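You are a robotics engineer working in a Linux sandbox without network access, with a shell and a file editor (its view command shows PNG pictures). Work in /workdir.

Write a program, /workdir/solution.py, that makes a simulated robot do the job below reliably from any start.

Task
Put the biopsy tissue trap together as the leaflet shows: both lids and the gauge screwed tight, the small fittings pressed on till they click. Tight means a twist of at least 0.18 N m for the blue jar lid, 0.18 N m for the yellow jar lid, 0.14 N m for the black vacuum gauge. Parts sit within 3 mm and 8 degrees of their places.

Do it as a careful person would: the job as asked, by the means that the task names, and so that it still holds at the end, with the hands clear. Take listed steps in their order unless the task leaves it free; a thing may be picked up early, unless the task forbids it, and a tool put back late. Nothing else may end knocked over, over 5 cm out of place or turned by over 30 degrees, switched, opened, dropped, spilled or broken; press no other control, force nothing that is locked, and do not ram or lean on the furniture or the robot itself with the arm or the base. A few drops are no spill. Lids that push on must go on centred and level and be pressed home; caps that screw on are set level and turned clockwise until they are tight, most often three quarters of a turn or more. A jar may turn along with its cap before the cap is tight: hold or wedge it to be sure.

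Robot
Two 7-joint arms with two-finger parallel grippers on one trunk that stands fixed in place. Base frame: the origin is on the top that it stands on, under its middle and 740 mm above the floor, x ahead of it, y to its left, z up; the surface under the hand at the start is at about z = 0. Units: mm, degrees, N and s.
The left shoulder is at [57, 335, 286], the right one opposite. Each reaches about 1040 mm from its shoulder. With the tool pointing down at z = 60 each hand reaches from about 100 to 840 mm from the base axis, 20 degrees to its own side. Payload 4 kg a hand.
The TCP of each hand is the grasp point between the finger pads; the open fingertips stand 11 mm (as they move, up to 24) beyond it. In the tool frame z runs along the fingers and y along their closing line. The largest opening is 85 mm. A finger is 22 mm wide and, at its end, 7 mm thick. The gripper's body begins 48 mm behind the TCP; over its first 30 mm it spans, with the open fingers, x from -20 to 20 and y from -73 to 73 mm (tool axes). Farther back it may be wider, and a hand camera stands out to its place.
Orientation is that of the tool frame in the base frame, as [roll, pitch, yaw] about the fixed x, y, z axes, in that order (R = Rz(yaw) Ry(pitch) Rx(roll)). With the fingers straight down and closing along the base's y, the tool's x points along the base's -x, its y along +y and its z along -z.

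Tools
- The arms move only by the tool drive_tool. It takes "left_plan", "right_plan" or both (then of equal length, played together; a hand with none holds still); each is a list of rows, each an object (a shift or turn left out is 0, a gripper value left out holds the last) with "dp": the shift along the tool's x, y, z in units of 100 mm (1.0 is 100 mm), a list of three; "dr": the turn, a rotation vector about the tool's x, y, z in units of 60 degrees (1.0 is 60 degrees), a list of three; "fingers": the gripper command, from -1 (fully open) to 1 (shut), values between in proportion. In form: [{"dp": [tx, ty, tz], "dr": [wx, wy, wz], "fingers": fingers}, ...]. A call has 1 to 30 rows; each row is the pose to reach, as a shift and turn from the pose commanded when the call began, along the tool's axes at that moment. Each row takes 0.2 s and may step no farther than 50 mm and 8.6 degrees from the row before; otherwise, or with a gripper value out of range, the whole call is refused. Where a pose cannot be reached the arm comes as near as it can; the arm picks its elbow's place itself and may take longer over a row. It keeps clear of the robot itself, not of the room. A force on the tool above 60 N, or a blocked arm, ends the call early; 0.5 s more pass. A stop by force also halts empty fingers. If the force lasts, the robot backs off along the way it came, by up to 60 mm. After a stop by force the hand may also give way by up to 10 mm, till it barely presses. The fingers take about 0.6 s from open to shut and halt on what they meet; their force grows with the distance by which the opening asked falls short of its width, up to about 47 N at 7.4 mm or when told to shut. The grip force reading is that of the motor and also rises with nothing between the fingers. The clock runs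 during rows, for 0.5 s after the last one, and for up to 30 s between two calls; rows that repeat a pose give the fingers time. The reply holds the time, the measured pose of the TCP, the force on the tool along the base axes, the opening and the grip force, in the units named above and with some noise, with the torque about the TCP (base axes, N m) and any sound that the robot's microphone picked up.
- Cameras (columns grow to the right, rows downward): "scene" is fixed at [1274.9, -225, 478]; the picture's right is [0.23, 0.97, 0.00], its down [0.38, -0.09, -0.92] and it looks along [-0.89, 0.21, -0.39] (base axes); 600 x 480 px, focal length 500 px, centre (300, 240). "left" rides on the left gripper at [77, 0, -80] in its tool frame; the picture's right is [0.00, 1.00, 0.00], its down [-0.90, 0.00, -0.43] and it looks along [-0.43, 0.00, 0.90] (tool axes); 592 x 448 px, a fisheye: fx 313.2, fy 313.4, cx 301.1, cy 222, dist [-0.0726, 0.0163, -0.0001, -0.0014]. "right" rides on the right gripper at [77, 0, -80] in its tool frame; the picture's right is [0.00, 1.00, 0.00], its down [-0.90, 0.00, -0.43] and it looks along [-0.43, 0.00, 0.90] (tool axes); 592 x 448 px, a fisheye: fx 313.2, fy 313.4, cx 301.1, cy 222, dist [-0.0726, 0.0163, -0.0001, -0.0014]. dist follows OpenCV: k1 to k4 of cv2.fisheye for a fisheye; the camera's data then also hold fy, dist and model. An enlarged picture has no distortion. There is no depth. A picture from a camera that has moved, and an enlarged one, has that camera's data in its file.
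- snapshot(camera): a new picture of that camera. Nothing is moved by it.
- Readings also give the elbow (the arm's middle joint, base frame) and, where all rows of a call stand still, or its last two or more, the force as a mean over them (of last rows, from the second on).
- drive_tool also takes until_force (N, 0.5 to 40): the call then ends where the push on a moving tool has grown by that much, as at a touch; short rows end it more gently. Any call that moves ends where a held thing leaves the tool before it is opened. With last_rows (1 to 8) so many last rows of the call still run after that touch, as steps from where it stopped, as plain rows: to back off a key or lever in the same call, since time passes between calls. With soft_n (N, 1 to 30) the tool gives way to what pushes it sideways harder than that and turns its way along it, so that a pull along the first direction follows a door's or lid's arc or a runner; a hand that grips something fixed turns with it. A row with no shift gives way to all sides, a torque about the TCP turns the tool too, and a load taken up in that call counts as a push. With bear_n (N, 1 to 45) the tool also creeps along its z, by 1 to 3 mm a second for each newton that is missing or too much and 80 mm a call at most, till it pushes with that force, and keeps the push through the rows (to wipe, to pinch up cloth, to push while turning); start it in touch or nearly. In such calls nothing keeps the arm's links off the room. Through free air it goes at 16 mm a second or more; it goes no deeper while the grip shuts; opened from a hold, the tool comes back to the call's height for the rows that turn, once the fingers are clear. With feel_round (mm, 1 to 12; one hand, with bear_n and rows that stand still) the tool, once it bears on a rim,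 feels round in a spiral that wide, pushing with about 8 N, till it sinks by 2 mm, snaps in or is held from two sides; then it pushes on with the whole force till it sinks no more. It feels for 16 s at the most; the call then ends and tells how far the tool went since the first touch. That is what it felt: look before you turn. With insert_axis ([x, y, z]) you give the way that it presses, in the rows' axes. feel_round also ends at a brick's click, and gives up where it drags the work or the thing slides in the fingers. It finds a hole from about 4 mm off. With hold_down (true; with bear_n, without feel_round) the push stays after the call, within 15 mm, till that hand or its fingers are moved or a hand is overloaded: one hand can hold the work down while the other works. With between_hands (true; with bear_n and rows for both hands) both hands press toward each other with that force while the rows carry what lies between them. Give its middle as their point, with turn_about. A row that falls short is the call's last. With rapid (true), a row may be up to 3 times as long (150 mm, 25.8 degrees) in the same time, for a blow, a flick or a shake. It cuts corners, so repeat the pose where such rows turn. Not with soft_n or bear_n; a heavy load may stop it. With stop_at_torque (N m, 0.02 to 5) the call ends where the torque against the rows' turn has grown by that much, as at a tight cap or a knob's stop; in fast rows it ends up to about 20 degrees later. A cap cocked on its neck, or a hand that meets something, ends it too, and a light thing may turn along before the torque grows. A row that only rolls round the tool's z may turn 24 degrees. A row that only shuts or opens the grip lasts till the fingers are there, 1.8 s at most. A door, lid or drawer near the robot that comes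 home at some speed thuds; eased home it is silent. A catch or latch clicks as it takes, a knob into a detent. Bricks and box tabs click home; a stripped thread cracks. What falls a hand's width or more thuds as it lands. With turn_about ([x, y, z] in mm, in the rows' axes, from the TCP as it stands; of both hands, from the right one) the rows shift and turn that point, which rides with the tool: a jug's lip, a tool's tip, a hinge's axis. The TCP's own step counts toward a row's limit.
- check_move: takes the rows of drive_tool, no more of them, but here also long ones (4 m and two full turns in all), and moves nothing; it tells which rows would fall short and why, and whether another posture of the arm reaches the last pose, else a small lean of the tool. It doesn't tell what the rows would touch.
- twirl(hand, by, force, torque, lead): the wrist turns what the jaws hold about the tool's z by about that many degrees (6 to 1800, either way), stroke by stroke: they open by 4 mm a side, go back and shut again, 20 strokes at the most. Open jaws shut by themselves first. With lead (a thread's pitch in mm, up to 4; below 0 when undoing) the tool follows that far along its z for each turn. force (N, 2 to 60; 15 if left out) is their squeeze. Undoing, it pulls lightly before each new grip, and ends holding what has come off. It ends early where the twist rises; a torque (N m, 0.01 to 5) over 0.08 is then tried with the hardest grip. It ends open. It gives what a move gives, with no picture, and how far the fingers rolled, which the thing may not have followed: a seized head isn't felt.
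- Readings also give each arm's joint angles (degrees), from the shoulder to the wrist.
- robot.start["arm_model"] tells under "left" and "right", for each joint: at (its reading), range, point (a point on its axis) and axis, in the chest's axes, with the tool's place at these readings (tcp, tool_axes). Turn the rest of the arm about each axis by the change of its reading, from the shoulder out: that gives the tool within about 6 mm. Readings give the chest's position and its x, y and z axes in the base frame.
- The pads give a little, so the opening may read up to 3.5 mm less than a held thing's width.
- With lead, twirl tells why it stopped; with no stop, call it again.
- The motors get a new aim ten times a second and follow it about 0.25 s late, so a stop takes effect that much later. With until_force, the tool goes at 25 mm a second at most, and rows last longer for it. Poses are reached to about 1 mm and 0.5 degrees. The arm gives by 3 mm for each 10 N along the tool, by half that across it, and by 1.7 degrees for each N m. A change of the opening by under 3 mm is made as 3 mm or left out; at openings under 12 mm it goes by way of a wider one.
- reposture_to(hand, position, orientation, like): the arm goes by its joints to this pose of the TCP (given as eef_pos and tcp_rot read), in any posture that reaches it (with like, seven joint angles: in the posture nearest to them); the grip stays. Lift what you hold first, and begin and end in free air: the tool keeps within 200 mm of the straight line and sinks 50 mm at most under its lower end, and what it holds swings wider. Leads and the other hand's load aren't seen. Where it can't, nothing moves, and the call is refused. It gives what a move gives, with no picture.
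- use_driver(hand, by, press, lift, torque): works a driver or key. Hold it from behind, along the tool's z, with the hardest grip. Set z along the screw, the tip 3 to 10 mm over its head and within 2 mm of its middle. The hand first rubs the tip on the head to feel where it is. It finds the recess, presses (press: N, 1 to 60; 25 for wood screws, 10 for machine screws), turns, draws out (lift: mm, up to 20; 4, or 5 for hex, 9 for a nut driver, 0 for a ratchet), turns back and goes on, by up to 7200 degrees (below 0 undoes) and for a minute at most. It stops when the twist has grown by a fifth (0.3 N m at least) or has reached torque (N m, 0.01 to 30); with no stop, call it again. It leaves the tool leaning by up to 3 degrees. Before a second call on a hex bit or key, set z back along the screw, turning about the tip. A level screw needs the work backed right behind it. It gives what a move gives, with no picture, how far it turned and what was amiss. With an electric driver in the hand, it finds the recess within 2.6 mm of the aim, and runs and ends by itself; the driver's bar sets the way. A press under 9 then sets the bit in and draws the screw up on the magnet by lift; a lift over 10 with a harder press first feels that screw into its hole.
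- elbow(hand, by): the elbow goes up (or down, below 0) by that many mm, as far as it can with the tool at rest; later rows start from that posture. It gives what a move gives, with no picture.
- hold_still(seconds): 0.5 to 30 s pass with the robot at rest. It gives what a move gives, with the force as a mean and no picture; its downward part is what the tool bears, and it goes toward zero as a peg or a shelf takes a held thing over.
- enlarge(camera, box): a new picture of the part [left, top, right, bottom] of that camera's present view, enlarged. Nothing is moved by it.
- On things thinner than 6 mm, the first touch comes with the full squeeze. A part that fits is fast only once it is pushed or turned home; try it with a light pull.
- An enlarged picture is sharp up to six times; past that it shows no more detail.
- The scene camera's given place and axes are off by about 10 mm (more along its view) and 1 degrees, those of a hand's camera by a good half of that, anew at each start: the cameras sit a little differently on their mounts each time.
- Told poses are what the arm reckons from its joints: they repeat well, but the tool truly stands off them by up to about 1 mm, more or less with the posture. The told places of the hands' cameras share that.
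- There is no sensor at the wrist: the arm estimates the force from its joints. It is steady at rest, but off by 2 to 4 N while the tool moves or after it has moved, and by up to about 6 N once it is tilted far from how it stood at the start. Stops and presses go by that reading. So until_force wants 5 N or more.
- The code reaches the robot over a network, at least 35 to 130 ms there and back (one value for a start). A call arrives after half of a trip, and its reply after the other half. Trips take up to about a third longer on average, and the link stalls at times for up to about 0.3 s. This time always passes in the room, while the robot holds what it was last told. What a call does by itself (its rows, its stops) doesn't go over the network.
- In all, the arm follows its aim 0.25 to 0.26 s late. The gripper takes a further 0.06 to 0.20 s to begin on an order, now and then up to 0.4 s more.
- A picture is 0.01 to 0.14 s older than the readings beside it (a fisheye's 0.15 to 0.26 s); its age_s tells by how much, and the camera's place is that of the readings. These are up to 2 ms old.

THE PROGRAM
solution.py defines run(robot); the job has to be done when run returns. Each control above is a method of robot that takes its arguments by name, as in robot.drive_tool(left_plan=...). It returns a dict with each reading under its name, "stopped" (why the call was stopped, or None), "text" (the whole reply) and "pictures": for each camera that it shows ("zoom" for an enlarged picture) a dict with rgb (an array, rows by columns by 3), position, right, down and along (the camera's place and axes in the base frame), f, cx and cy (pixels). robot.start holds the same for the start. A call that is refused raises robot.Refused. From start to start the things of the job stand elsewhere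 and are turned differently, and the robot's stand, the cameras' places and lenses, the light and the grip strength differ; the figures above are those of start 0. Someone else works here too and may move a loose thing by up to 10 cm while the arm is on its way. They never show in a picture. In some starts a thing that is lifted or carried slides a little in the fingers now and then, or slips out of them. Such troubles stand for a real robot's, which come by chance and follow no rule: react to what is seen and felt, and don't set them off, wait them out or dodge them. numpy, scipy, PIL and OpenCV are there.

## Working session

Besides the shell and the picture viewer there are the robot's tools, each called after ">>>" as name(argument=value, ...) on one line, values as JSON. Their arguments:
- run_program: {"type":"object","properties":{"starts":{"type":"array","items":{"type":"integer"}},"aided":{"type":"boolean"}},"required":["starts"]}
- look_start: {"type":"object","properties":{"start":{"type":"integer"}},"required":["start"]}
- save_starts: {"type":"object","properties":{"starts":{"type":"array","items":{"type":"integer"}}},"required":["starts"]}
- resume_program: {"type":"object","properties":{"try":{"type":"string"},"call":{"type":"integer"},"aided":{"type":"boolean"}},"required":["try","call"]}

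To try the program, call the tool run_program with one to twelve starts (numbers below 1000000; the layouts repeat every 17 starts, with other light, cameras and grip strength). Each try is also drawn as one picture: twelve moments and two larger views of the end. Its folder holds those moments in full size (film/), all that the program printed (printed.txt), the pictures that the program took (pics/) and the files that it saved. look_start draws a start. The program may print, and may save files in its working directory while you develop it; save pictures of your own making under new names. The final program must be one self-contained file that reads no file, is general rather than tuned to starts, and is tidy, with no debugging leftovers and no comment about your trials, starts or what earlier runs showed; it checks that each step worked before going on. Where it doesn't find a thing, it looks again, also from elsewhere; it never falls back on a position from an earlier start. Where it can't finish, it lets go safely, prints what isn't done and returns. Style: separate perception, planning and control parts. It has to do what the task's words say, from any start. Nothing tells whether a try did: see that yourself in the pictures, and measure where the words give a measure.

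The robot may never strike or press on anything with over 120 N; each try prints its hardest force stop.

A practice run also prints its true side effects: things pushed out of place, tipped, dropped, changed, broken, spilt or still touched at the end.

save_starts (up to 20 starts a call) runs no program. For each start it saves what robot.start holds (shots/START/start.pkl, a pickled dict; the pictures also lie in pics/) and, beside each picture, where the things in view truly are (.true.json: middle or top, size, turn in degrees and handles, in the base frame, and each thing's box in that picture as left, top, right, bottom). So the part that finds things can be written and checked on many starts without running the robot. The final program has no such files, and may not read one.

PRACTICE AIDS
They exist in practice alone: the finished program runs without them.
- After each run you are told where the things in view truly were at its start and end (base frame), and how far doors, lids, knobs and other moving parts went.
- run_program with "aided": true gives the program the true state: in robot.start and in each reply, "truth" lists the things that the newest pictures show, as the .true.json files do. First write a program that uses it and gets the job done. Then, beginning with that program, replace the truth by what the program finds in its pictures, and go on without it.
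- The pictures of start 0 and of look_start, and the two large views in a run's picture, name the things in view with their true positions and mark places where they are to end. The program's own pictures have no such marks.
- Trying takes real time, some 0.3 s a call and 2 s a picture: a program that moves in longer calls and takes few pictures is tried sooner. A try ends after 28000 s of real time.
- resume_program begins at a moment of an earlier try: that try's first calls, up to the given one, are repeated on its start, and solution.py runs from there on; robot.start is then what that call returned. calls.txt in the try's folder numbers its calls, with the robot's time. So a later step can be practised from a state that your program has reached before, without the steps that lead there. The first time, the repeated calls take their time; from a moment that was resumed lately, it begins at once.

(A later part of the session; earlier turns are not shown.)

>>> run_program(starts=[18,20,21,22,23,24,25,26,27,29,30,31], aided=true)

```text
start 18: the program ran to its end; ended at 46 s after 46 calls; force stops 0; side effects: none; picture: runs/026_start18/film.png
truly, at the start (base frame, mm): trap stand middle [421.0, 12.0, 16.0], turned 126.0 degrees; collecting jar middle [585.0, -231.0, 39.0], turned 132.0 degrees; overflow jar middle [518.0, -157.0, 32.0], turned 132.0 degrees; green tissue basket middle [650.0, -173.0, 42.0], turned 132.0 degrees; white float cage middle [575.0, -108.0, 35.0], turned 52.0 degrees; orange float middle [231.0, 81.0, 18.0], turned 135.0 degrees; grey link pipe middle [283.0, 259.0, 24.0], turned 8.0 degrees; blue jar lid middle [719.0, -111.0, 20.0], turned 132.0 degrees; yellow jar lid middle [455.0, 151.0, 16.0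], turned -145.0 degrees; purple check valve middle [171.0, 62.0, 9.0], turned -133.0 degrees; white air filter middle [188.0, 195.0, 22.0], turned 133.0 degrees; silver hose barb middle [318.0, 191.0, 20.0], turned 135.0 degrees; black vacuum gauge middle [269.0, 141.0, 17.0], turned 135.0 degrees; red regulator knob middle [226.0, 166.0, 13.0], turned -52.0 degrees; brass silencer middle [116.0, 94.0, 9.0], turned 93.0 degrees; trap leaflet middle [245.0, -195.0, 133.0], turned 132.0 degrees
truly, at the end (base frame, mm): trap stand middle [421.0, 12.0, 16.0], turned 126.0 degrees; collecting jar middle [585.0, -231.0, 39.0], turned 132.0 degrees; overflow jar middle [518.0, -157.0, 32.0], turned 132.0 degrees; green tissue basket middle [650.0, -173.0, 42.0], turned 132.0 degrees; white float cage middle [575.0, -108.0, 35.0], turned 52.0 degrees; orange float middle [231.0, 81.0, 18.0], turned 135.0 degrees; grey link pipe middle [283.0, 259.0, 24.0], turned 8.0 degrees; blue jar lid middle [719.0, -111.0, 20.0], turned 132.0 degrees; yellow jar lid middle [455.0, 151.0, 16.0], turned -145.0 degrees; purple check valve middle [171.0, 62.0, 9.0], turned -133.0 degrees; white air filter middle [188.0, 195.0, 22.0], turned 133.0 degrees; silver hose barb middle [318.0, 191.0, 20.0], turned 135.0 degrees; black vacuum gauge middle [269.0, 141.0, 17.0], turned 135.0 degrees; red regulator knob middle [226.0, 166.0, 13.0], turned -52.0 degrees; brass silencer middle [116.0, 94.0, 9.0], turned 93.0 degrees; trap leaflet middle [245.0, -195.0, 133.0], turned 132.0 degrees
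17 45.6

start 20: the program ran to its end; ended at 44 s after 46 calls; force stops 0; side effects: none; picture: runs/026_start20/film.png
truly, at the start (base frame, mm): trap stand middle [488.0, 53.0, 16.0], turned -131.0 degrees; collecting jar middle [578.0, -256.0, 39.0], turned 135.0 degrees; overflow jar middle [508.0, -185.0, 32.0], turned 135.0 degrees; green tissue basket middle [641.0, -194.0, 42.0], turned 135.0 degrees; white float cage middle [571.0, -95.0, 35.0], turned 9.0 degrees; orange float middle [231.0, 81.0, 18.0], turned 135.0 degrees; grey link pipe middle [338.0, 292.0, 23.0], turned 30.0 degrees; blue jar lid middle [706.0, -129.0, 20.0], turned 135.0 degrees; yellow jar lid middle [629.0, -25.0, 20.0], turned -19.0 degrees; purple check valve middle [315.0, 364.0, 9.0], turned 41.0 degrees; white air filter middle [268.0, 303.0, 22.0], turned -83.0 degrees; silver hose barb middle [318.0, 191.0, 20.0], turned 135.0 degrees; black vacuum gauge middle [269.0, 141.0, 17.0], turned 135.0 degrees; red regulator knob middle [160.0, 73.0, 9.0], turned -20.0 degrees; brass silencer middle [225.0, 187.0, 13.0], turned 57.0 degrees; trap leaflet middle [250.0, -187.0, 133.0], turned 134.0 degrees
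truly, at the end (base frame, mm): trap stand middle [488.0, 53.0, 16.0], turned -131.0 degrees; collecting jar middle [578.0, -256.0, 39.0], turned 135.0 degrees; overflow jar middle [508.0, -185.0, 32.0], turned 135.0 degrees; green tissue basket middle [641.0, -194.0, 42.0], turned 135.0 degrees; white float cage middle [571.0, -95.0, 35.0], turned 9.0 degrees; orange float middle [231.0, 81.0, 18.0], turned 135.0 degrees; grey link pipe middle [338.0, 292.0, 23.0], turned 30.0 degrees; blue jar lid middle [706.0, -129.0, 20.0], turned 135.0 degrees; yellow jar lid middle [629.0, -25.0, 20.0], turned -19.0 degrees; purple check valve middle [315.0, 364.0, 9.0], turned 41.0 degrees; white air filter middle [268.0, 303.0, 22.0], turned -83.0 degrees; silver hose barb middle [318.0, 191.0, 20.0], turned 135.0 degrees; black vacuum gauge middle [269.0, 141.0, 17.0], turned 135.0 degrees; red regulator knob middle [160.0, 73.0, 9.0], turned -20.0 degrees; brass silencer middle [225.0, 187.0, 13.0], turned 57.0 degrees; trap leaflet middle [250.0, -187.0, 133.0], turned 134.0 degrees
17 44.0

start 21: the program ran to its end; ended at 45 s after 46 calls; force stops 0; side effects: none; picture: runs/026_start21/film.png
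truly, at the start (base frame, mm): trap stand middle [468.0, 57.0, 16.0], turned 14.0 degrees; collecting jar middle [590.0, -237.0, 39.0], turned 133.0 degrees; overflow jar middle [521.0, -165.0, 32.0], turned 133.0 degrees; green tissue basket middle [654.0, -177.0, 42.0], turned 133.0 degrees; white float cage middle [585.0, -104.0, 35.0], turned 133.0 degrees; orange float middle [228.0, 87.0, 18.0], turned 134.0 degrees; grey link pipe middle [348.0, 301.0, 23.0], turned -91.0 degrees; blue jar lid middle [721.0, -113.0, 20.0], turned 133.0 degrees; yellow jar lid middle [640.0, -77.0, 20.0], turned 28.0 degrees; purple check valve middle [296.0, 322.0, 13.0], turned -85.0 degrees; white air filter middle [126.0, 80.0, 18.0], turned 120.0 degrees; silver hose barb middle [318.0, 195.0, 20.0], turned 134.0 degrees; black vacuum gauge middle [268.0, 147.0, 17.0], turned 134.0 degrees; red regulator knob middle [48.0, 154.0, 9.0], turned 36.0 degrees; brass silencer middle [244.0, 310.0, 13.0], turned 174.0 degrees; trap leaflet middle [288.0, -236.0, 133.0], turned 141.0 degrees
truly, at the end (base frame, mm): trap stand middle [468.0, 57.0, 16.0], turned 14.0 degrees; collecting jar middle [590.0, -237.0, 39.0], turned 133.0 degrees; overflow jar middle [521.0, -165.0, 32.0], turned 133.0 degrees; green tissue basket middle [654.0, -177.0, 42.0], turned 133.0 degrees; white float cage middle [585.0, -104.0, 35.0], turned 133.0 degrees; orange float middle [228.0, 87.0, 18.0], turned 134.0 degrees; grey link pipe middle [348.0, 301.0, 23.0], turned -91.0 degrees; blue jar lid middle [721.0, -113.0, 20.0], turned 133.0 degrees; yellow jar lid middle [640.0, -77.0, 20.0], turned 28.0 degrees; purple check valve middle [296.0, 322.0, 13.0], turned -85.0 degrees;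 white air filter middle [126.0, 80.0, 18.0], turned 120.0 degrees; silver hose barb middle [318.0, 195.0, 20.0], turned 134.0 degrees; black vacuum gauge middle [268.0, 147.0, 17.0], turned 134.0 degrees; red regulator knob middle [48.0, 154.0, 9.0], turned 36.0 degrees; brass silencer middle [244.0, 310.0, 13.0], turned 174.0 degrees; trap leaflet middle [288.0, -236.0, 133.0], turned 141.0 degrees
17 45.1

start 22: the program ran to its end; ended at 44 s after 46 calls; force stops 0; side effects: none; picture: runs/026_start22/film.png
truly, at the start (base frame, mm): trap stand middle [490.0, 30.0, 16.0], turned 43.0 degrees; collecting jar middle [578.0, -256.0, 39.0], turned 135.0 degrees; overflow jar middle [508.0, -185.0, 32.0], turned 135.0 degrees; green tissue basket middle [641.0, -194.0, 42.0], turned 135.0 degrees; white float cage middle [570.0, -123.0, 35.0], turned 135.0 degrees; orange float middle [265.0, 95.0, 18.0], turned 133.0 degrees; grey link pipe middle [291.0, 331.0, 23.0], turned -19.0 degrees; blue jar lid middle [706.0, -129.0, 20.0], turned 135.0 degrees; yellow jar lid middle [646.0, -78.0, 20.0], turned -170.0 degrees; purple check valve middle [169.0, 182.0, 13.0], turned -88.0 degrees; white air filter middle [319.0, 245.0, 22.0], turned 146.0 degrees; silver hose barb middle [357.0, 202.0, 20.0], turned 133.0 degrees; black vacuum gauge middle [306.0, 154.0, 17.0], turned 133.0 degrees; red regulator knob middle [119.0, 136.0, 9.0], turned 58.0 degrees; brass silencer middle [212.0, 255.0, 13.0], turned -112.0 degrees; trap leaflet middle [258.0, -203.0, 133.0], turned 129.0 degrees
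truly, at the end (base frame, mm): trap stand middle [490.0, 30.0, 16.0], turned 43.0 degrees; collecting jar middle [578.0, -256.0, 39.0], turned 135.0 degrees; overflow jar middle [508.0, -185.0, 32.0], turned 135.0 degrees; green tissue basket middle [641.0, -194.0, 42.0], turned 135.0 degrees; white float cage middle [570.0, -123.0, 35.0], turned 135.0 degrees; orange float middle [265.0, 95.0, 18.0], turned 133.0 degrees; grey link pipe middle [291.0, 331.0, 23.0], turned -19.0 degrees; blue jar lid middle [706.0, -129.0, 20.0], turned 135.0 degrees; yellow jar lid middle [646.0, -78.0, 20.0], turned -170.0 degrees; purple check valve middle [169.0, 182.0, 13.0], turned -88.0 degrees; white air filter middle [319.0, 245.0, 22.0], turned 146.0 degrees; silver hose barb middle [357.0, 202.0, 20.0], turned 133.0 degrees; black vacuum gauge middle [306.0, 154.0, 17.0], turned 133.0 degrees; red regulator knob middle [119.0, 136.0, 9.0], turned 58.0 degrees; brass silencer middle [212.0, 255.0, 13.0], turned -112.0 degrees; trap leaflet middle [258.0, -203.0, 133.0], turned 129.0 degrees
17 43.6

start 23: the program ran to its end; ended at 44 s after 46 calls; force stops 0; side effects: none; picture: runs/026_start23/film.png
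truly, at the start (base frame, mm): trap stand middle [476.0, 70.0, 16.0], turned 136.0 degrees; collecting jar middle [578.0, -256.0, 39.0], turned 135.0 degrees; overflow jar middle [508.0, -185.0, 32.0], turned 135.0 degrees; green tissue basket middle [641.0, -194.0, 42.0], turned 135.0 degrees; white float cage middle [533.0, -107.0, 35.0], turned 96.0 degrees; orange float middle [231.0, 81.0, 18.0], turned 135.0 degrees; grey link pipe middle [365.0, 305.0, 23.0], turned 98.0 degrees; blue jar lid middle [706.0, -129.0, 20.0], turned 135.0 degrees; yellow jar lid middle [646.0, -57.0, 20.0], turned -158.0 degrees; purple check valve middle [265.0, 267.0, 13.0], turned -23.0 degrees; white air filter middle [150.0, 189.0, 22.0], turned 149.0 degrees; silver hose barb middle [318.0, 191.0, 20.0], turned 135.0 degrees; black vacuum gauge middle [269.0, 141.0, 17.0], turned 135.0 degrees; red regulator knob middle [109.0, 106.0, 9.0], turned 109.0 degrees; brass silencer middle [247.0, 195.0, 13.0], turned 93.0 degrees; trap leaflet middle [297.0, -247.0, 133.0], turned 127.0 degrees
truly, at the end (base frame, mm): trap stand middle [476.0, 70.0, 16.0], turned 136.0 degrees; collecting jar middle [578.0, -256.0, 39.0], turned 135.0 degrees; overflow jar middle [508.0, -185.0, 32.0], turned 135.0 degrees; green tissue basket middle [641.0, -194.0, 42.0], turned 135.0 degrees; white float cage middle [533.0, -107.0, 35.0], turned 96.0 degrees; orange float middle [231.0, 81.0, 18.0], turned 135.0 degrees; grey link pipe middle [365.0, 305.0, 23.0], turned 98.0 degrees; blue jar lid middle [706.0, -129.0, 20.0], turned 135.0 degrees; yellow jar lid middle [646.0, -57.0, 20.0], turned -158.0 degrees; purple check valve middle [265.0, 267.0, 13.0], turned -23.0 degrees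; white air filter middle [150.0, 189.0, 22.0], turned 149.0 degrees; silver hose barb middle [318.0, 191.0, 20.0], turned 135.0 degrees; black vacuum gauge middle [269.0, 141.0, 17.0], turned 135.0 degrees; red regulator knob middle [109.0, 106.0, 9.0], turned 109.0 degrees; brass silencer middle [247.0, 195.0, 13.0], turned 93.0 degrees; trap leaflet middle [297.0, -247.0, 133.0], turned 127.0 degrees
17 44.1

start 24: the program ran to its end; ended at 42 s after 46 calls; force stops 0; side effects: none; picture: runs/026_start24/film.png
truly, at the start (base frame, mm): trap stand middle [441.0, 40.0, 16.0], turned -33.0 degrees; collecting jar middle [564.0, -248.0, 39.0], turned 130.0 degrees; overflow jar middle [500.0, -171.0, 32.0], turned 130.0 degrees; green tissue basket middle [631.0, -192.0, 42.0], turned 130.0 degrees; white float cage middle [543.0, -100.0, 35.0], turned 21.0 degrees; orange float middle [241.0, 93.0, 18.0], turned 137.0 degrees; grey link pipe middle [287.0, 368.0, 23.0], turned -76.0 degrees; blue jar lid middle [702.0, -133.0, 20.0], turned 130.0 degrees; yellow jar lid middle [638.0, -56.0, 20.0], turned 130.0 degrees; purple check valve middle [140.0, 98.0, 9.0], turned -129.0 degrees; white air filter middle [115.0, 172.0, 22.0], turned -92.0 degrees; silver hose barb middle [325.0, 207.0, 20.0], turned 137.0 degrees; black vacuum gauge middle [277.0, 156.0, 17.0], turned 137.0 degrees; red regulator knob middle [161.0, 222.0, 13.0], turned -56.0 degrees; brass silencer middle [224.0, 208.0, 13.0], turned 15.0 degrees; trap leaflet middle [236.0, -176.0, 133.0], turned 134.0 degrees
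truly, at the end (base frame, mm): trap stand middle [441.0, 40.0, 16.0], turned -33.0 degrees; collecting jar middle [564.0, -248.0, 39.0], turned 130.0 degrees; overflow jar middle [500.0, -171.0, 32.0], turned 130.0 degrees; green tissue basket middle [631.0, -192.0, 42.0], turned 130.0 degrees; white float cage middle [543.0, -100.0, 35.0], turned 21.0 degrees; orange float middle [241.0, 93.0, 18.0], turned 137.0 degrees; grey link pipe middle [287.0, 368.0, 23.0], turned -76.0 degrees; blue jar lid middle [702.0, -133.0, 20.0], turned 130.0 degrees; yellow jar lid middle [638.0, -56.0, 20.0], turned 130.0 degrees; purple check valve middle [140.0, 98.0, 9.0], turned -129.0 degrees; white air filter middle [115.0, 172.0, 22.0], turned -92.0 degrees; silver hose barb middle [325.0, 207.0, 20.0], turned 137.0 degrees; black vacuum gauge middle [277.0, 156.0, 17.0], turned 137.0 degrees; red regulator knob middle [161.0, 222.0, 13.0], turned -56.0 degrees; brass silencer middle [224.0, 208.0, 13.0], turned 15.0 degrees; trap leaflet middle [236.0, -176.0, 133.0], turned 134.0 degrees
18 42.4

start 25: the program ran to its end; ended at 44 s after 46 calls; force stops 0; side effects: none; picture: runs/026_start25/film.png
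truly, at the start (base frame, mm): trap stand middle [441.0, 47.0, 16.0], turned -104.0 degrees; collecting jar middle [546.0, -278.0, 39.0], turned 134.0 degrees; overflow jar middle [477.0, -205.0, 32.0], turned 134.0 degrees; green tissue basket middle [610.0, -217.0, 42.0], turned 134.0 degrees; white float cage middle [516.0, -162.0, 35.0], turned 132.0 degrees; orange float middle [195.0, 45.0, 18.0], turned 135.0 degrees; grey link pipe middle [279.0, 298.0, 23.0], turned -29.0 degrees; blue jar lid middle [676.0, -154.0, 20.0], turned 134.0 degrees; yellow jar lid middle [594.0, -50.0, 20.0], turned 170.0 degrees; purple check valve middle [127.0, 42.0, 9.0], turned 129.0 degrees; white air filter middle [102.0, 139.0, 28.0], turned 135.0 degrees; silver hose barb middle [283.0, 156.0, 20.0], turned 135.0 degrees; black vacuum gauge middle [233.0, 106.0, 17.0], turned 135.0 degrees; red regulator knob middle [202.0, 155.0, 13.0], turned -169.0 degrees; brass silencer middle [147.0, 124.0, 13.0], turned 137.0 degrees; trap leaflet middle [216.0, -234.0, 133.0], turned 130.0 degrees
truly, at the end (base frame, mm): trap stand middle [441.0, 47.0, 16.0], turned -104.0 degrees; collecting jar middle [546.0, -278.0, 39.0], turned 134.0 degrees; overflow jar middle [477.0, -205.0, 32.0], turned 134.0 degrees; green tissue basket middle [610.0, -217.0, 42.0], turned 134.0 degrees; white float cage middle [516.0, -162.0, 35.0], turned 132.0 degrees; orange float middle [195.0, 45.0, 18.0], turned 135.0 degrees; grey link pipe middle [279.0, 298.0, 23.0], turned -29.0 degrees; blue jar lid middle [676.0, -154.0, 20.0], turned 134.0 degrees; yellow jar lid middle [594.0, -50.0, 20.0], turned 170.0 degrees; purple check valve middle [127.0, 42.0, 9.0], turned 129.0 degrees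; white air filter middle [102.0, 139.0, 28.0], turned 135.0 degrees; silver hose barb middle [283.0, 156.0, 20.0], turned 135.0 degrees; black vacuum gauge middle [233.0, 106.0, 17.0], turned 135.0 degrees; red regulator knob middle [202.0, 155.0, 13.0], turned -169.0 degrees; brass silencer middle [147.0, 124.0, 13.0], turned 137.0 degrees; trap leaflet middle [216.0, -234.0, 133.0], turned 130.0 degrees
17 43.8

start 26: the program ran to its end; ended at 46 s after 46 calls; force stops 0; side effects: none; picture: runs/026_start26/film.png
truly, at the start (base frame, mm): trap stand middle [436.0, 17.0, 16.0], turned 72.0 degrees; collecting jar middle [578.0, -256.0, 39.0], turned 135.0 degrees; overflow jar middle [508.0, -185.0, 32.0], turned 135.0 degrees; green tissue basket middle [641.0, -194.0, 42.0], turned 135.0 degrees; white float cage middle [534.0, -136.0, 35.0], turned -39.0 degrees; orange float middle [231.0, 81.0, 18.0], turned 135.0 degrees; grey link pipe middle [287.0, 259.0, 24.0], turned 85.0 degrees; blue jar lid middle [706.0, -129.0, 20.0], turned 135.0 degrees; yellow jar lid middle [622.0, -37.0, 20.0], turned 169.0 degrees; purple check valve middle [224.0, 211.0, 13.0], turned 4.0 degrees; white air filter middle [61.0, 154.0, 18.0], turned 43.0 degrees; silver hose barb middle [318.0, 191.0, 20.0], turned 135.0 degrees; black vacuum gauge middle [269.0, 141.0, 17.0], turned 135.0 degrees; red regulator knob middle [264.0, 337.0, 13.0], turned -137.0 degrees; brass silencer middle [191.0, 160.0, 13.0], turned -148.0 degrees; trap leaflet middle [270.0, -195.0, 133.0], turned 137.0 degrees
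truly, at the end (base frame, mm): trap stand middle [436.0, 17.0, 16.0], turned 72.0 degrees; collecting jar middle [578.0, -256.0, 39.0], turned 135.0 degrees; overflow jar middle [508.0, -185.0, 32.0], turned 135.0 degrees; green tissue basket middle [641.0, -194.0, 42.0], turned 135.0 degrees; white float cage middle [534.0, -136.0, 35.0], turned -39.0 degrees; orange float middle [231.0, 81.0, 18.0], turned 135.0 degrees; grey link pipe middle [287.0, 259.0, 24.0], turned 85.0 degrees; blue jar lid middle [706.0, -129.0, 20.0], turned 135.0 degrees; yellow jar lid middle [622.0, -37.0, 20.0], turned 169.0 degrees; purple check valve middle [224.0, 211.0, 13.0], turned 4.0 degrees; white air filter middle [61.0, 154.0, 18.0], turned 43.0 degrees; silver hose barb middle [318.0, 191.0, 20.0], turned 135.0 degrees; black vacuum gauge middle [269.0, 141.0, 17.0], turned 135.0 degrees; red regulator knob middle [264.0, 337.0, 13.0], turned -137.0 degrees; brass silencer middle [191.0, 160.0, 13.0], turned -148.0 degrees; trap leaflet middle [270.0, -195.0, 133.0], turned 137.0 degrees
17 45.5

start 27: the program ran to its end; ended at 43 s after 46 calls; force stops 0; side effects: none; picture: runs/026_start27/film.png
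truly, at the start (base frame, mm): trap stand middle [437.0, 33.0, 16.0], turned 70.0 degrees; collecting jar middle [574.0, -256.0, 39.0], turned 134.0 degrees; overflow jar middle [504.0, -184.0, 32.0], turned 134.0 degrees; green tissue basket middle [637.0, -195.0, 42.0], turned 134.0 degrees; white float cage middle [573.0, -102.0, 35.0], turned -41.0 degrees; orange float middle [231.0, 81.0, 18.0], turned 135.0 degrees; grey link pipe middle [305.0, 340.0, 23.0], turned -102.0 degrees; blue jar lid middle [703.0, -131.0, 20.0], turned 134.0 degrees; yellow jar lid middle [634.0, -59.0, 20.0], turned 134.0 degrees; purple check valve middle [181.0, 241.0, 13.0], turned 24.0 degrees; white air filter middle [80.0, 127.0, 18.0], turned 71.0 degrees; silver hose barb middle [318.0, 191.0, 20.0], turned 135.0 degrees; black vacuum gauge middle [269.0, 141.0, 17.0], turned 135.0 degrees; red regulator knob middle [344.0, 284.0, 13.0], turned -165.0 degrees; brass silencer middle [284.0, 204.0, 13.0], turned -85.0 degrees; trap leaflet middle [252.0, -182.0, 133.0], turned 137.0 degrees
truly, at the end (base frame, mm): trap stand middle [437.0, 33.0, 16.0], turned 70.0 degrees; collecting jar middle [574.0, -256.0, 39.0], turned 134.0 degrees; overflow jar middle [504.0, -184.0, 32.0], turned 134.0 degrees; green tissue basket middle [637.0, -195.0, 42.0], turned 134.0 degrees; white float cage middle [573.0, -102.0, 35.0], turned -41.0 degrees; orange float middle [231.0, 81.0, 18.0], turned 135.0 degrees; grey link pipe middle [305.0, 340.0, 23.0], turned -102.0 degrees; blue jar lid middle [703.0, -131.0, 20.0], turned 134.0 degrees; yellow jar lid middle [634.0, -59.0, 20.0], turned 134.0 degrees; purple check valve middle [181.0, 241.0, 13.0], turned 24.0 degrees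; white air filter middle [80.0, 127.0, 18.0], turned 71.0 degrees; silver hose barb middle [318.0, 191.0, 20.0], turned 135.0 degrees; black vacuum gauge middle [269.0, 141.0, 17.0], turned 135.0 degrees; red regulator knob middle [344.0, 284.0, 13.0], turned -165.0 degrees; brass silencer middle [284.0, 204.0, 13.0], turned -85.0 degrees; trap leaflet middle [252.0, -182.0, 133.0], turned 137.0 degrees
17 43.3

start 29: the program ran to its end; ended at 45 s after 46 calls; force stops 0; side effects: none; picture: runs/026_start29/film.png
truly, at the start (base frame, mm): trap stand middle [450.0, 49.0, 16.0], turned 84.0 degrees; collecting jar middle [591.0, -234.0, 39.0], turned 134.0 degrees; overflow jar middle [522.0, -162.0, 32.0], turned 134.0 degrees; green tissue basket middle [654.0, -173.0, 42.0], turned 134.0 degrees; white float cage middle [542.0, -100.0, 35.0], turned 92.0 degrees; orange float middle [231.0, 81.0, 18.0], turned 135.0 degrees; grey link pipe middle [226.0, 173.0, 24.0], turned 35.0 degrees; blue jar lid middle [721.0, -109.0, 20.0], turned 134.0 degrees; yellow jar lid middle [651.0, -37.0, 20.0], turned 134.0 degrees; purple check valve middle [294.0, 239.0, 13.0], turned -176.0 degrees; white air filter middle [156.0, 202.0, 22.0], turned -179.0 degrees; silver hose barb middle [318.0, 191.0, 20.0], turned 135.0 degrees; black vacuum gauge middle [269.0, 141.0, 17.0], turned 135.0 degrees; red regulator knob middle [234.0, 305.0, 13.0], turned 155.0 degrees; brass silencer middle [325.0, 352.0, 9.0], turned 80.0 degrees; trap leaflet middle [222.0, -170.0, 133.0], turned 137.0 degrees
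truly, at the end (base frame, mm): trap stand middle [450.0, 49.0, 16.0], turned 84.0 degrees; collecting jar middle [591.0, -234.0, 39.0], turned 134.0 degrees; overflow jar middle [522.0, -162.0, 32.0], turned 134.0 degrees; green tissue basket middle [654.0, -173.0, 42.0], turned 134.0 degrees; white float cage middle [542.0, -100.0, 35.0], turned 92.0 degrees; orange float middle [231.0, 81.0, 18.0], turned 135.0 degrees; grey link pipe middle [226.0, 173.0, 24.0], turned 35.0 degrees; blue jar lid middle [721.0, -109.0, 20.0], turned 134.0 degrees; yellow jar lid middle [651.0, -37.0, 20.0], turned 134.0 degrees; purple check valve middle [294.0, 239.0, 13.0], turned -176.0 degrees; white air filter middle [156.0, 202.0, 22.0], turned -179.0 degrees; silver hose barb middle [318.0, 191.0, 20.0], turned 135.0 degrees; black vacuum gauge middle [269.0, 141.0, 17.0], turned 135.0 degrees; red regulator knob middle [234.0, 305.0, 13.0], turned 155.0 degrees; brass silencer middle [325.0, 352.0, 9.0], turned 80.0 degrees; trap leaflet middle [222.0, -170.0, 133.0], turned 137.0 degrees
18 45.3

start 30: the program ran to its end; ended at 42 s after 46 calls; force stops 0; side effects: none; picture: runs/026_start30/film.png
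truly, at the start (base frame, mm): trap stand middle [430.0, 60.0, 16.0], turned 60.0 degrees; collecting jar middle [578.0, -256.0, 39.0], turned 135.0 degrees; overflow jar middle [508.0, -185.0, 32.0], turned 135.0 degrees; green tissue basket middle [641.0, -194.0, 42.0], turned 135.0 degrees; white float cage middle [583.0, -88.0, 35.0], turned -114.0 degrees; orange float middle [244.0, 89.0, 18.0], turned 134.0 degrees; grey link pipe middle [337.0, 243.0, 24.0], turned -48.0 degrees; blue jar lid middle [706.0, -129.0, 20.0], turned 135.0 degrees; yellow jar lid middle [635.0, -58.0, 20.0], turned 135.0 degrees; purple check valve middle [345.0, 307.0, 13.0], turned 110.0 degrees; white air filter middle [152.0, 184.0, 28.0], turned 134.0 degrees; silver hose barb middle [333.0, 198.0, 20.0], turned 134.0 degrees; black vacuum gauge middle [283.0, 149.0, 17.0], turned 134.0 degrees; red regulator knob middle [90.0, 144.0, 9.0], turned 118.0 degrees; brass silencer middle [275.0, 291.0, 13.0], turned 52.0 degrees; trap leaflet middle [246.0, -199.0, 133.0], turned 126.0 degrees
truly, at the end (base frame, mm): trap stand middle [430.0, 60.0, 16.0], turned 60.0 degrees; collecting jar middle [578.0, -256.0, 39.0], turned 135.0 degrees; overflow jar middle [508.0, -185.0, 32.0], turned 135.0 degrees; green tissue basket middle [641.0, -194.0, 42.0], turned 135.0 degrees; white float cage middle [583.0, -88.0, 35.0], turned -114.0 degrees; orange float middle [244.0, 89.0, 18.0], turned 134.0 degrees; grey link pipe middle [337.0, 243.0, 24.0], turned -48.0 degrees; blue jar lid middle [706.0, -129.0, 20.0], turned 135.0 degrees; yellow jar lid middle [635.0, -58.0, 20.0], turned 135.0 degrees; purple check valve middle [345.0, 307.0, 13.0], turned 110.0 degrees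; white air filter middle [152.0, 184.0, 28.0], turned 134.0 degrees; silver hose barb middle [333.0, 198.0, 20.0], turned 134.0 degrees; black vacuum gauge middle [283.0, 149.0, 17.0], turned 134.0 degrees; red regulator knob middle [90.0, 144.0, 9.0], turned 118.0 degrees; brass silencer middle [275.0, 291.0, 13.0], turned 52.0 degrees; trap leaflet middle [246.0, -199.0, 133.0], turned 126.0 degrees
17 42.4

start 31: the program ran to its end; ended at 44 s after 46 calls; force stops 0; side effects: none; picture: runs/026_start31/film.png
truly, at the start (base frame, mm): trap stand middle [426.0, 25.0, 16.0], turned 136.0 degrees; collecting jar middle [569.0, -256.0, 39.0], turned 134.0 degrees; overflow jar middle [499.0, -185.0, 32.0], turned 134.0 degrees; green tissue basket middle [632.0, -194.0, 42.0], turned 134.0 degrees; white float cage middle [514.0, -122.0, 35.0], turned 15.0 degrees; orange float middle [229.0, 78.0, 18.0], turned 134.0 degrees; grey link pipe middle [305.0, 339.0, 23.0], turned 90.0 degrees; blue jar lid middle [697.0, -130.0, 20.0], turned 134.0 degrees; yellow jar lid middle [512.0, 146.0, 16.0], turned -36.0 degrees; purple check valve middle [212.0, 173.0, 13.0], turned 46.0 degrees; white air filter middle [173.0, 224.0, 22.0], turned 65.0 degrees; silver hose barb middle [318.0, 187.0, 20.0], turned 134.0 degrees; black vacuum gauge middle [268.0, 138.0, 17.0], turned 134.0 degrees; red regulator knob middle [192.0, 137.0, 13.0], turned 115.0 degrees; brass silencer middle [289.0, 261.0, 13.0], turned 40.0 degrees; trap leaflet middle [268.0, -196.0, 133.0], turned 133.0 degrees
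truly, at the end (base frame, mm): trap stand middle [426.0, 25.0, 16.0], turned 136.0 degrees; collecting jar middle [569.0, -256.0, 39.0], turned 134.0 degrees; overflow jar middle [499.0, -185.0, 32.0], turned 134.0 degrees; green tissue basket middle [632.0, -194.0, 42.0], turned 134.0 degrees; white float cage middle [514.0, -122.0, 35.0], turned 15.0 degrees; orange float middle [229.0, 78.0, 18.0], turned 134.0 degrees; grey link pipe middle [305.0, 339.0, 23.0], turned 90.0 degrees; blue jar lid middle [697.0, -130.0, 20.0], turned 134.0 degrees; yellow jar lid middle [512.0, 146.0, 16.0], turned -36.0 degrees; purple check valve middle [212.0, 173.0, 13.0], turned 46.0 degrees; white air filter middle [173.0, 224.0, 22.0], turned 65.0 degrees; silver hose barb middle [318.0, 187.0, 20.0], turned 134.0 degrees; black vacuum gauge middle [268.0, 138.0, 17.0], turned 134.0 degrees; red regulator knob middle [192.0, 137.0, 13.0], turned 115.0 degrees; brass silencer middle [289.0, 261.0, 13.0], turned 40.0 degrees; trap leaflet middle [268.0, -196.0, 133.0], turned 133.0 degrees
17 44.4
```

```bash
cd /workdir && ls dev src runs | head -150 && cat dev/base1.py
```

```text
dev:
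base0.py
base1.py
e1.py
e10.py
e11.py
e12.py
e13.py
e14.py
e2.py
e3.py
e4.py
e5.py
e6.py
e7.py
e8.py
e9.py
geo.py
m1.py
m2.py
m3.py
m4.py
m5.py
mont.py
pr.sh
util.py

runs:
002_start0
003_start0
004_start0
005_start0
006_start0
007_start0
008_start0
009_start0
010_start0
011_start0
012_start0
013_start0
014_start0
015_start0
016_start0
017_start0
018_start0
019_start0
020_start0
021_start0
022_start0
023_start0
024_start0
025_start0
025_start2
025_start28
026_start18
026_start20
026_start21
026_start22
026_start23
026_start24
026_start25
026_start26
026_start27
026_start29
026_start30
026_start31

src:
import numpy as np, time, pickle, json
from scipy.spatial.transform import Rotation as Rot
from PIL import Image
np.set_printoptions(precision=2, suppress=True, linewidth=200)
QUIET=False
UP=np.array([0,0,1.])
def rpy(r): return Rot.from_euler('xyz', r, degrees=True).as_matrix()
def turn(v): return Rot.from_rotvec(np.asarray(v,float),degrees=True).as_matrix()
def rotvec(R): return Rot.from_matrix(R).as_rotvec(degrees=True)
def wrap(a): return (a+180)%360-180
def unit(v):
    v=np.array(v,float); return v/np.linalg.norm(v)
FLIP=np.diag([1.,-1,-1])
def down(yaw,lean=(0,0)): return turn([lean[0],lean[1],0])@turn([0,0,yaw])@FLIP
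def split(R):
    z=-R[:,2]; ax=np.cross(UP,z); s=np.linalg.norm(ax)
    lean=ax/s*np.degrees(np.arctan2(s,z[2])) if s>1e-9 else np.zeros(3)
    M=turn(-lean)@R
    return np.degrees(np.arctan2(M[1,0],M[0,0])),lean[:2]
class Arm:
    def __init__(s,rig,name):
        s.rig=rig; s.name=name; s.side=1 if name=='left' else -1
        s.S=np.array([60,330*s.side,285.8])
    def get(s,k): return s.rig.r[s.name+'_'+k]
    @property
    def p(s): return np.array(s.get('eef_pos'),float)
    @property
    def R(s): return rpy(s.get('tcp_rot'))
    @property
    def q(s): return np.array(s.get('joint angles'),float)
    def ik(s,p,R):
        L1,L2,L3=420.8,314.3,309.5
        d=p-L3*R[:,2]-s.S; az=np.arctan2(d[1],d[0]); c=(d@d-L1**2-L2**2)/(2*L1*L2)
        q4=np.arccos(np.clip(c,-1,1)); q2=np.arctan2(np.hypot(d[0],d[1]),d[2])-np.arctan2(L2*np.sin(q4),L1+L2*np.cos(q4))
        M=Rot.from_euler('ZY',[az,q2+q4]).as_matrix().T@R@np.diag([-1.,-1,1])
        a,b,c=Rot.from_matrix(M).as_euler('ZYZ')
        return np.degrees([-s.side*az,q2,0,q4,s.side*a,b,s.side*c])
    cmd=None
    def call(s,fn,v=True,**kw):
        r=getattr(s.rig.robot,fn)(**kw); s.rig.r=r; s.cmd=None; s.show(fn,v); return r
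    def drive(s,rows,v=True,**kw): return s.call('drive_tool',v,**{s.name+'_plan':rows},**kw)
    def follow(s,poses,f=None,v=False,**kw):
        for k in range(0,len(poses),30):
            p0,R0=s.cmd or (s.p,s.R); rows=[]
            for p,R in poses[k:k+30]:
                row={'dp':[float(x) for x in R0.T@(p-p0)/100],'dr':[float(x) for x in rotvec(R0.T@R)/60]}
                if f is not None: row['fingers']=f
                rows.append(row)
            r=s.drive(rows,v,**kw)
            if r['stopped']: break
            s.cmd=(p+.35*(s.p-p),turn(.35*rotvec(s.R@R.T))@R) if np.linalg.norm(s.p-p)<2.5 else None
            s.err=s.p-p
        return r
    def line(s,p,R,step=40,rate=7.5):
        p0,R0=s.p,s.R; y0,l0=split(R0); y1,l1=split(R)
        az=lambda x: np.degrees(np.arctan2(*(x-s.S)[1::-1]))
        y0=az(p0)+wrap(y0-az(p0)+s.side*s.q[6]*1)-s.side*s.q[6]; y1=az(p)+wrap(y1-az(p))
        n=int(max(1,np.ceil(np.linalg.norm(p-p0)/step),np.ceil((abs(y1-y0)+np.linalg.norm(l1-l0))/rate)))
        return [(p0+(p-p0)*t,down(y0+(y1-y0)*t,l0+(l1-l0)*t)) for t in np.arange(1,n+1)/n]
    def go(s,p,R=None,f=None,step=40,hold=0,**kw):
        p=np.array(p,float); R=s.R if R is None else R
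        return s.follow(s.line(p,R,step)+[(p,R)]*hold,f,**kw)
    def fine(s,p,R=None,n=2):
        p=np.array(p,float); R=s.R if R is None else R
        for _ in range(n):
            if np.linalg.norm(s.p-p)<0.25 and np.linalg.norm(rotvec(s.R.T@R))<0.2: break
            s.follow([(p,R)]*2)
    def repost(s,p,R):
        p=np.array(p,float)
        return s.call('reposture_to',hand=s.name,position=[float(x) for x in p],orientation=[float(x) for x in Rot.from_matrix(R).as_euler('xyz',degrees=True)],like=[float(x) for x in s.ik(p,R)])
    def show(s,fn='',v=True):
        r=s.rig.r; y,l=split(s.R)
        extra=[l.split('; the commanded')[0].replace('the force on the tool changed by as much as was asked','touch') for l in r['text'].split('\n') if not l.startswith(('clock','left_','right_','chest')) and 'joints allow' not in l]
        if 'out of reach' in r['text'] or (v and not QUIET) or (not QUIET and [e for e in extra if 'head pan' not in e]): print(f"{r['clock']} {s.name[0]} {fn[:5]} p={s.p} y={y:.1f} F={s.get('ft_force')} Mz={s.get('moment')[2]} op={s.get('opening')} ff={s.get('finger_force')}",*extra)
    def cam(s):
        c=dict(FISH); p,R=s.p,s.R
        c['position']=p+R@[77,0,-80.]; c['right']=R[:,1]; c['down']=R@[-0.902,0,-0.431]; c['along']=R@[-0.431,0,0.902]
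        return c
    def zoom(s,P,rad,tag=''):
        c=s.cam(); u=proj(c,P)[0]; k=rad*c['f']/np.linalg.norm(np.array(P)-c['position'])
        pic=s.rig.robot.enlarge(camera=s.name,box=[float(x) for x in np.clip([u[0]-k,u[1]-k,u[0]+k,u[1]+k],0,[592,448,592,448])])['pictures']['zoom']
        s.keep(pic,tag)
    def snap(s,tag=''):
        s.keep(s.rig.robot.snapshot(camera=s.name)['pictures'][s.name],tag)
    def keep(s,pic,tag):
        s.rig.log.append(dict(pic=pic,hand=s.name,tag=tag,p=s.p,R=s.R,q=s.q,opening=s.get('opening')))
    def view(s,P,yaw,dist,lean=(0,0),off=15):
        R=down(yaw,lean); ray=np.array([-np.sin(np.radians(off)),0,np.cos(np.radians(off))])
        s.go(np.array(P)-R@(np.array([77,0,-80.])+dist*ray),R,hold=1)
class Rig:
    def __init__(s,robot):
        s.robot=robot; s.r=robot.start; s.L=Arm(s,'left'); s.Rt=Arm(s,'right'); s.log=[]
    def save(s,name='log.pkl'):
        pickle.dump(dict(log=s.log,truth=s.robot.start.get('truth')),open(name,'wb'))
def proj(cam,P):
    A=np.array([cam['right'],cam['down'],cam['along']])
    q=(np.atleast_2d(P)-np.array(cam['position']))@A.T
    if cam.get('model')=='fisheye':
        r=np.hypot(q[:,0],q[:,1])+1e-9; th=np.arctan2(r,q[:,2]); k=cam['dist']
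        d=th*(1+k[0]*th**2+k[1]*th**4+k[2]*th**6+k[3]*th**8)
        return np.c_[cam['f']*d*q[:,0]/r+cam['cx'],cam['fy']*d*q[:,1]/r+cam['cy']]
    return np.c_[cam['f']*q[:,0]/q[:,2]+cam['cx'],cam['f']*q[:,1]/q[:,2]+cam['cy']]
def tip(w): return 24-(56.9-np.sqrt(57.15**2-(w/2-5.5)**2))
def fc(w): return float(np.clip(1-w/42.5,-1,1))
def still(A,n=2,f=None,**kw): return A.drive([{} if f is None else {'fingers':f}]*n,**kw)
def dz(A,d,n=1,**kw): return A.drive([{'dp':[0,0,d*(i+1)/n/100]} for i in range(n)],**kw)
SP=np.array([411.3,14.15,0]); SR=turn([0,0,124])
def S(x,y,z=0): return SP+SR@[x,y,z]
def pick(A,xy,top,depth,w,yaw,lift=150,f=1):
    p=np.r_[xy,top-depth+tip(w)]; R=down(yaw)
    A.go(np.r_[xy,max(A.p[2],lift)],R,f=fc(min(85,w+24)),hold=1)
    A.go(p+[0,0,30],R,hold=1); A.go(p,R,step=15,hold=1); still(A,2,f)
    A.go(np.r_[xy,lift],R,step=30)
def film(g,P,rad=70,tag=''):
    c=SCENE; u=proj(c,P)[0]; k=rad*.55
    r=g.robot.enlarge(camera='scene',box=[u[0]-k*1.25,u[1]-k,u[0]+k*1.25,u[1]+k]); return r
def truth(g,*names):
    r=g.robot.snapshot(camera='scene')
    for t in r['truth']:
        if any(n in t['name'] for n in names): print('   TRUTH',*[v for k,v in t.items() if k not in('size','box')])
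SCENE={"position": [1274.9, -225.0, 478.0], "right": [0.2316, 0.9728, 0.0], "down": [0.3824, -0.091, -0.9195], "along": [-0.8945, 0.2129, -0.3931], "f": 500.0, "cx": 300.0, "cy": 240.0}
FISH={"f": 313.2, "cx": 301.1, "cy": 222.0, "fy": 313.4, "dist": [-0.0726, 0.0163, -0.0001, -0.0014], "model": "fisheye"}
def yaws(g,*names):
    r=g.robot.snapshot(camera='scene'); print('     ',[(t['yaw'],t['centre'][2],t['foot_top_z']) for t in r['truth'] if any(n in t['name'] for n in names)])
```

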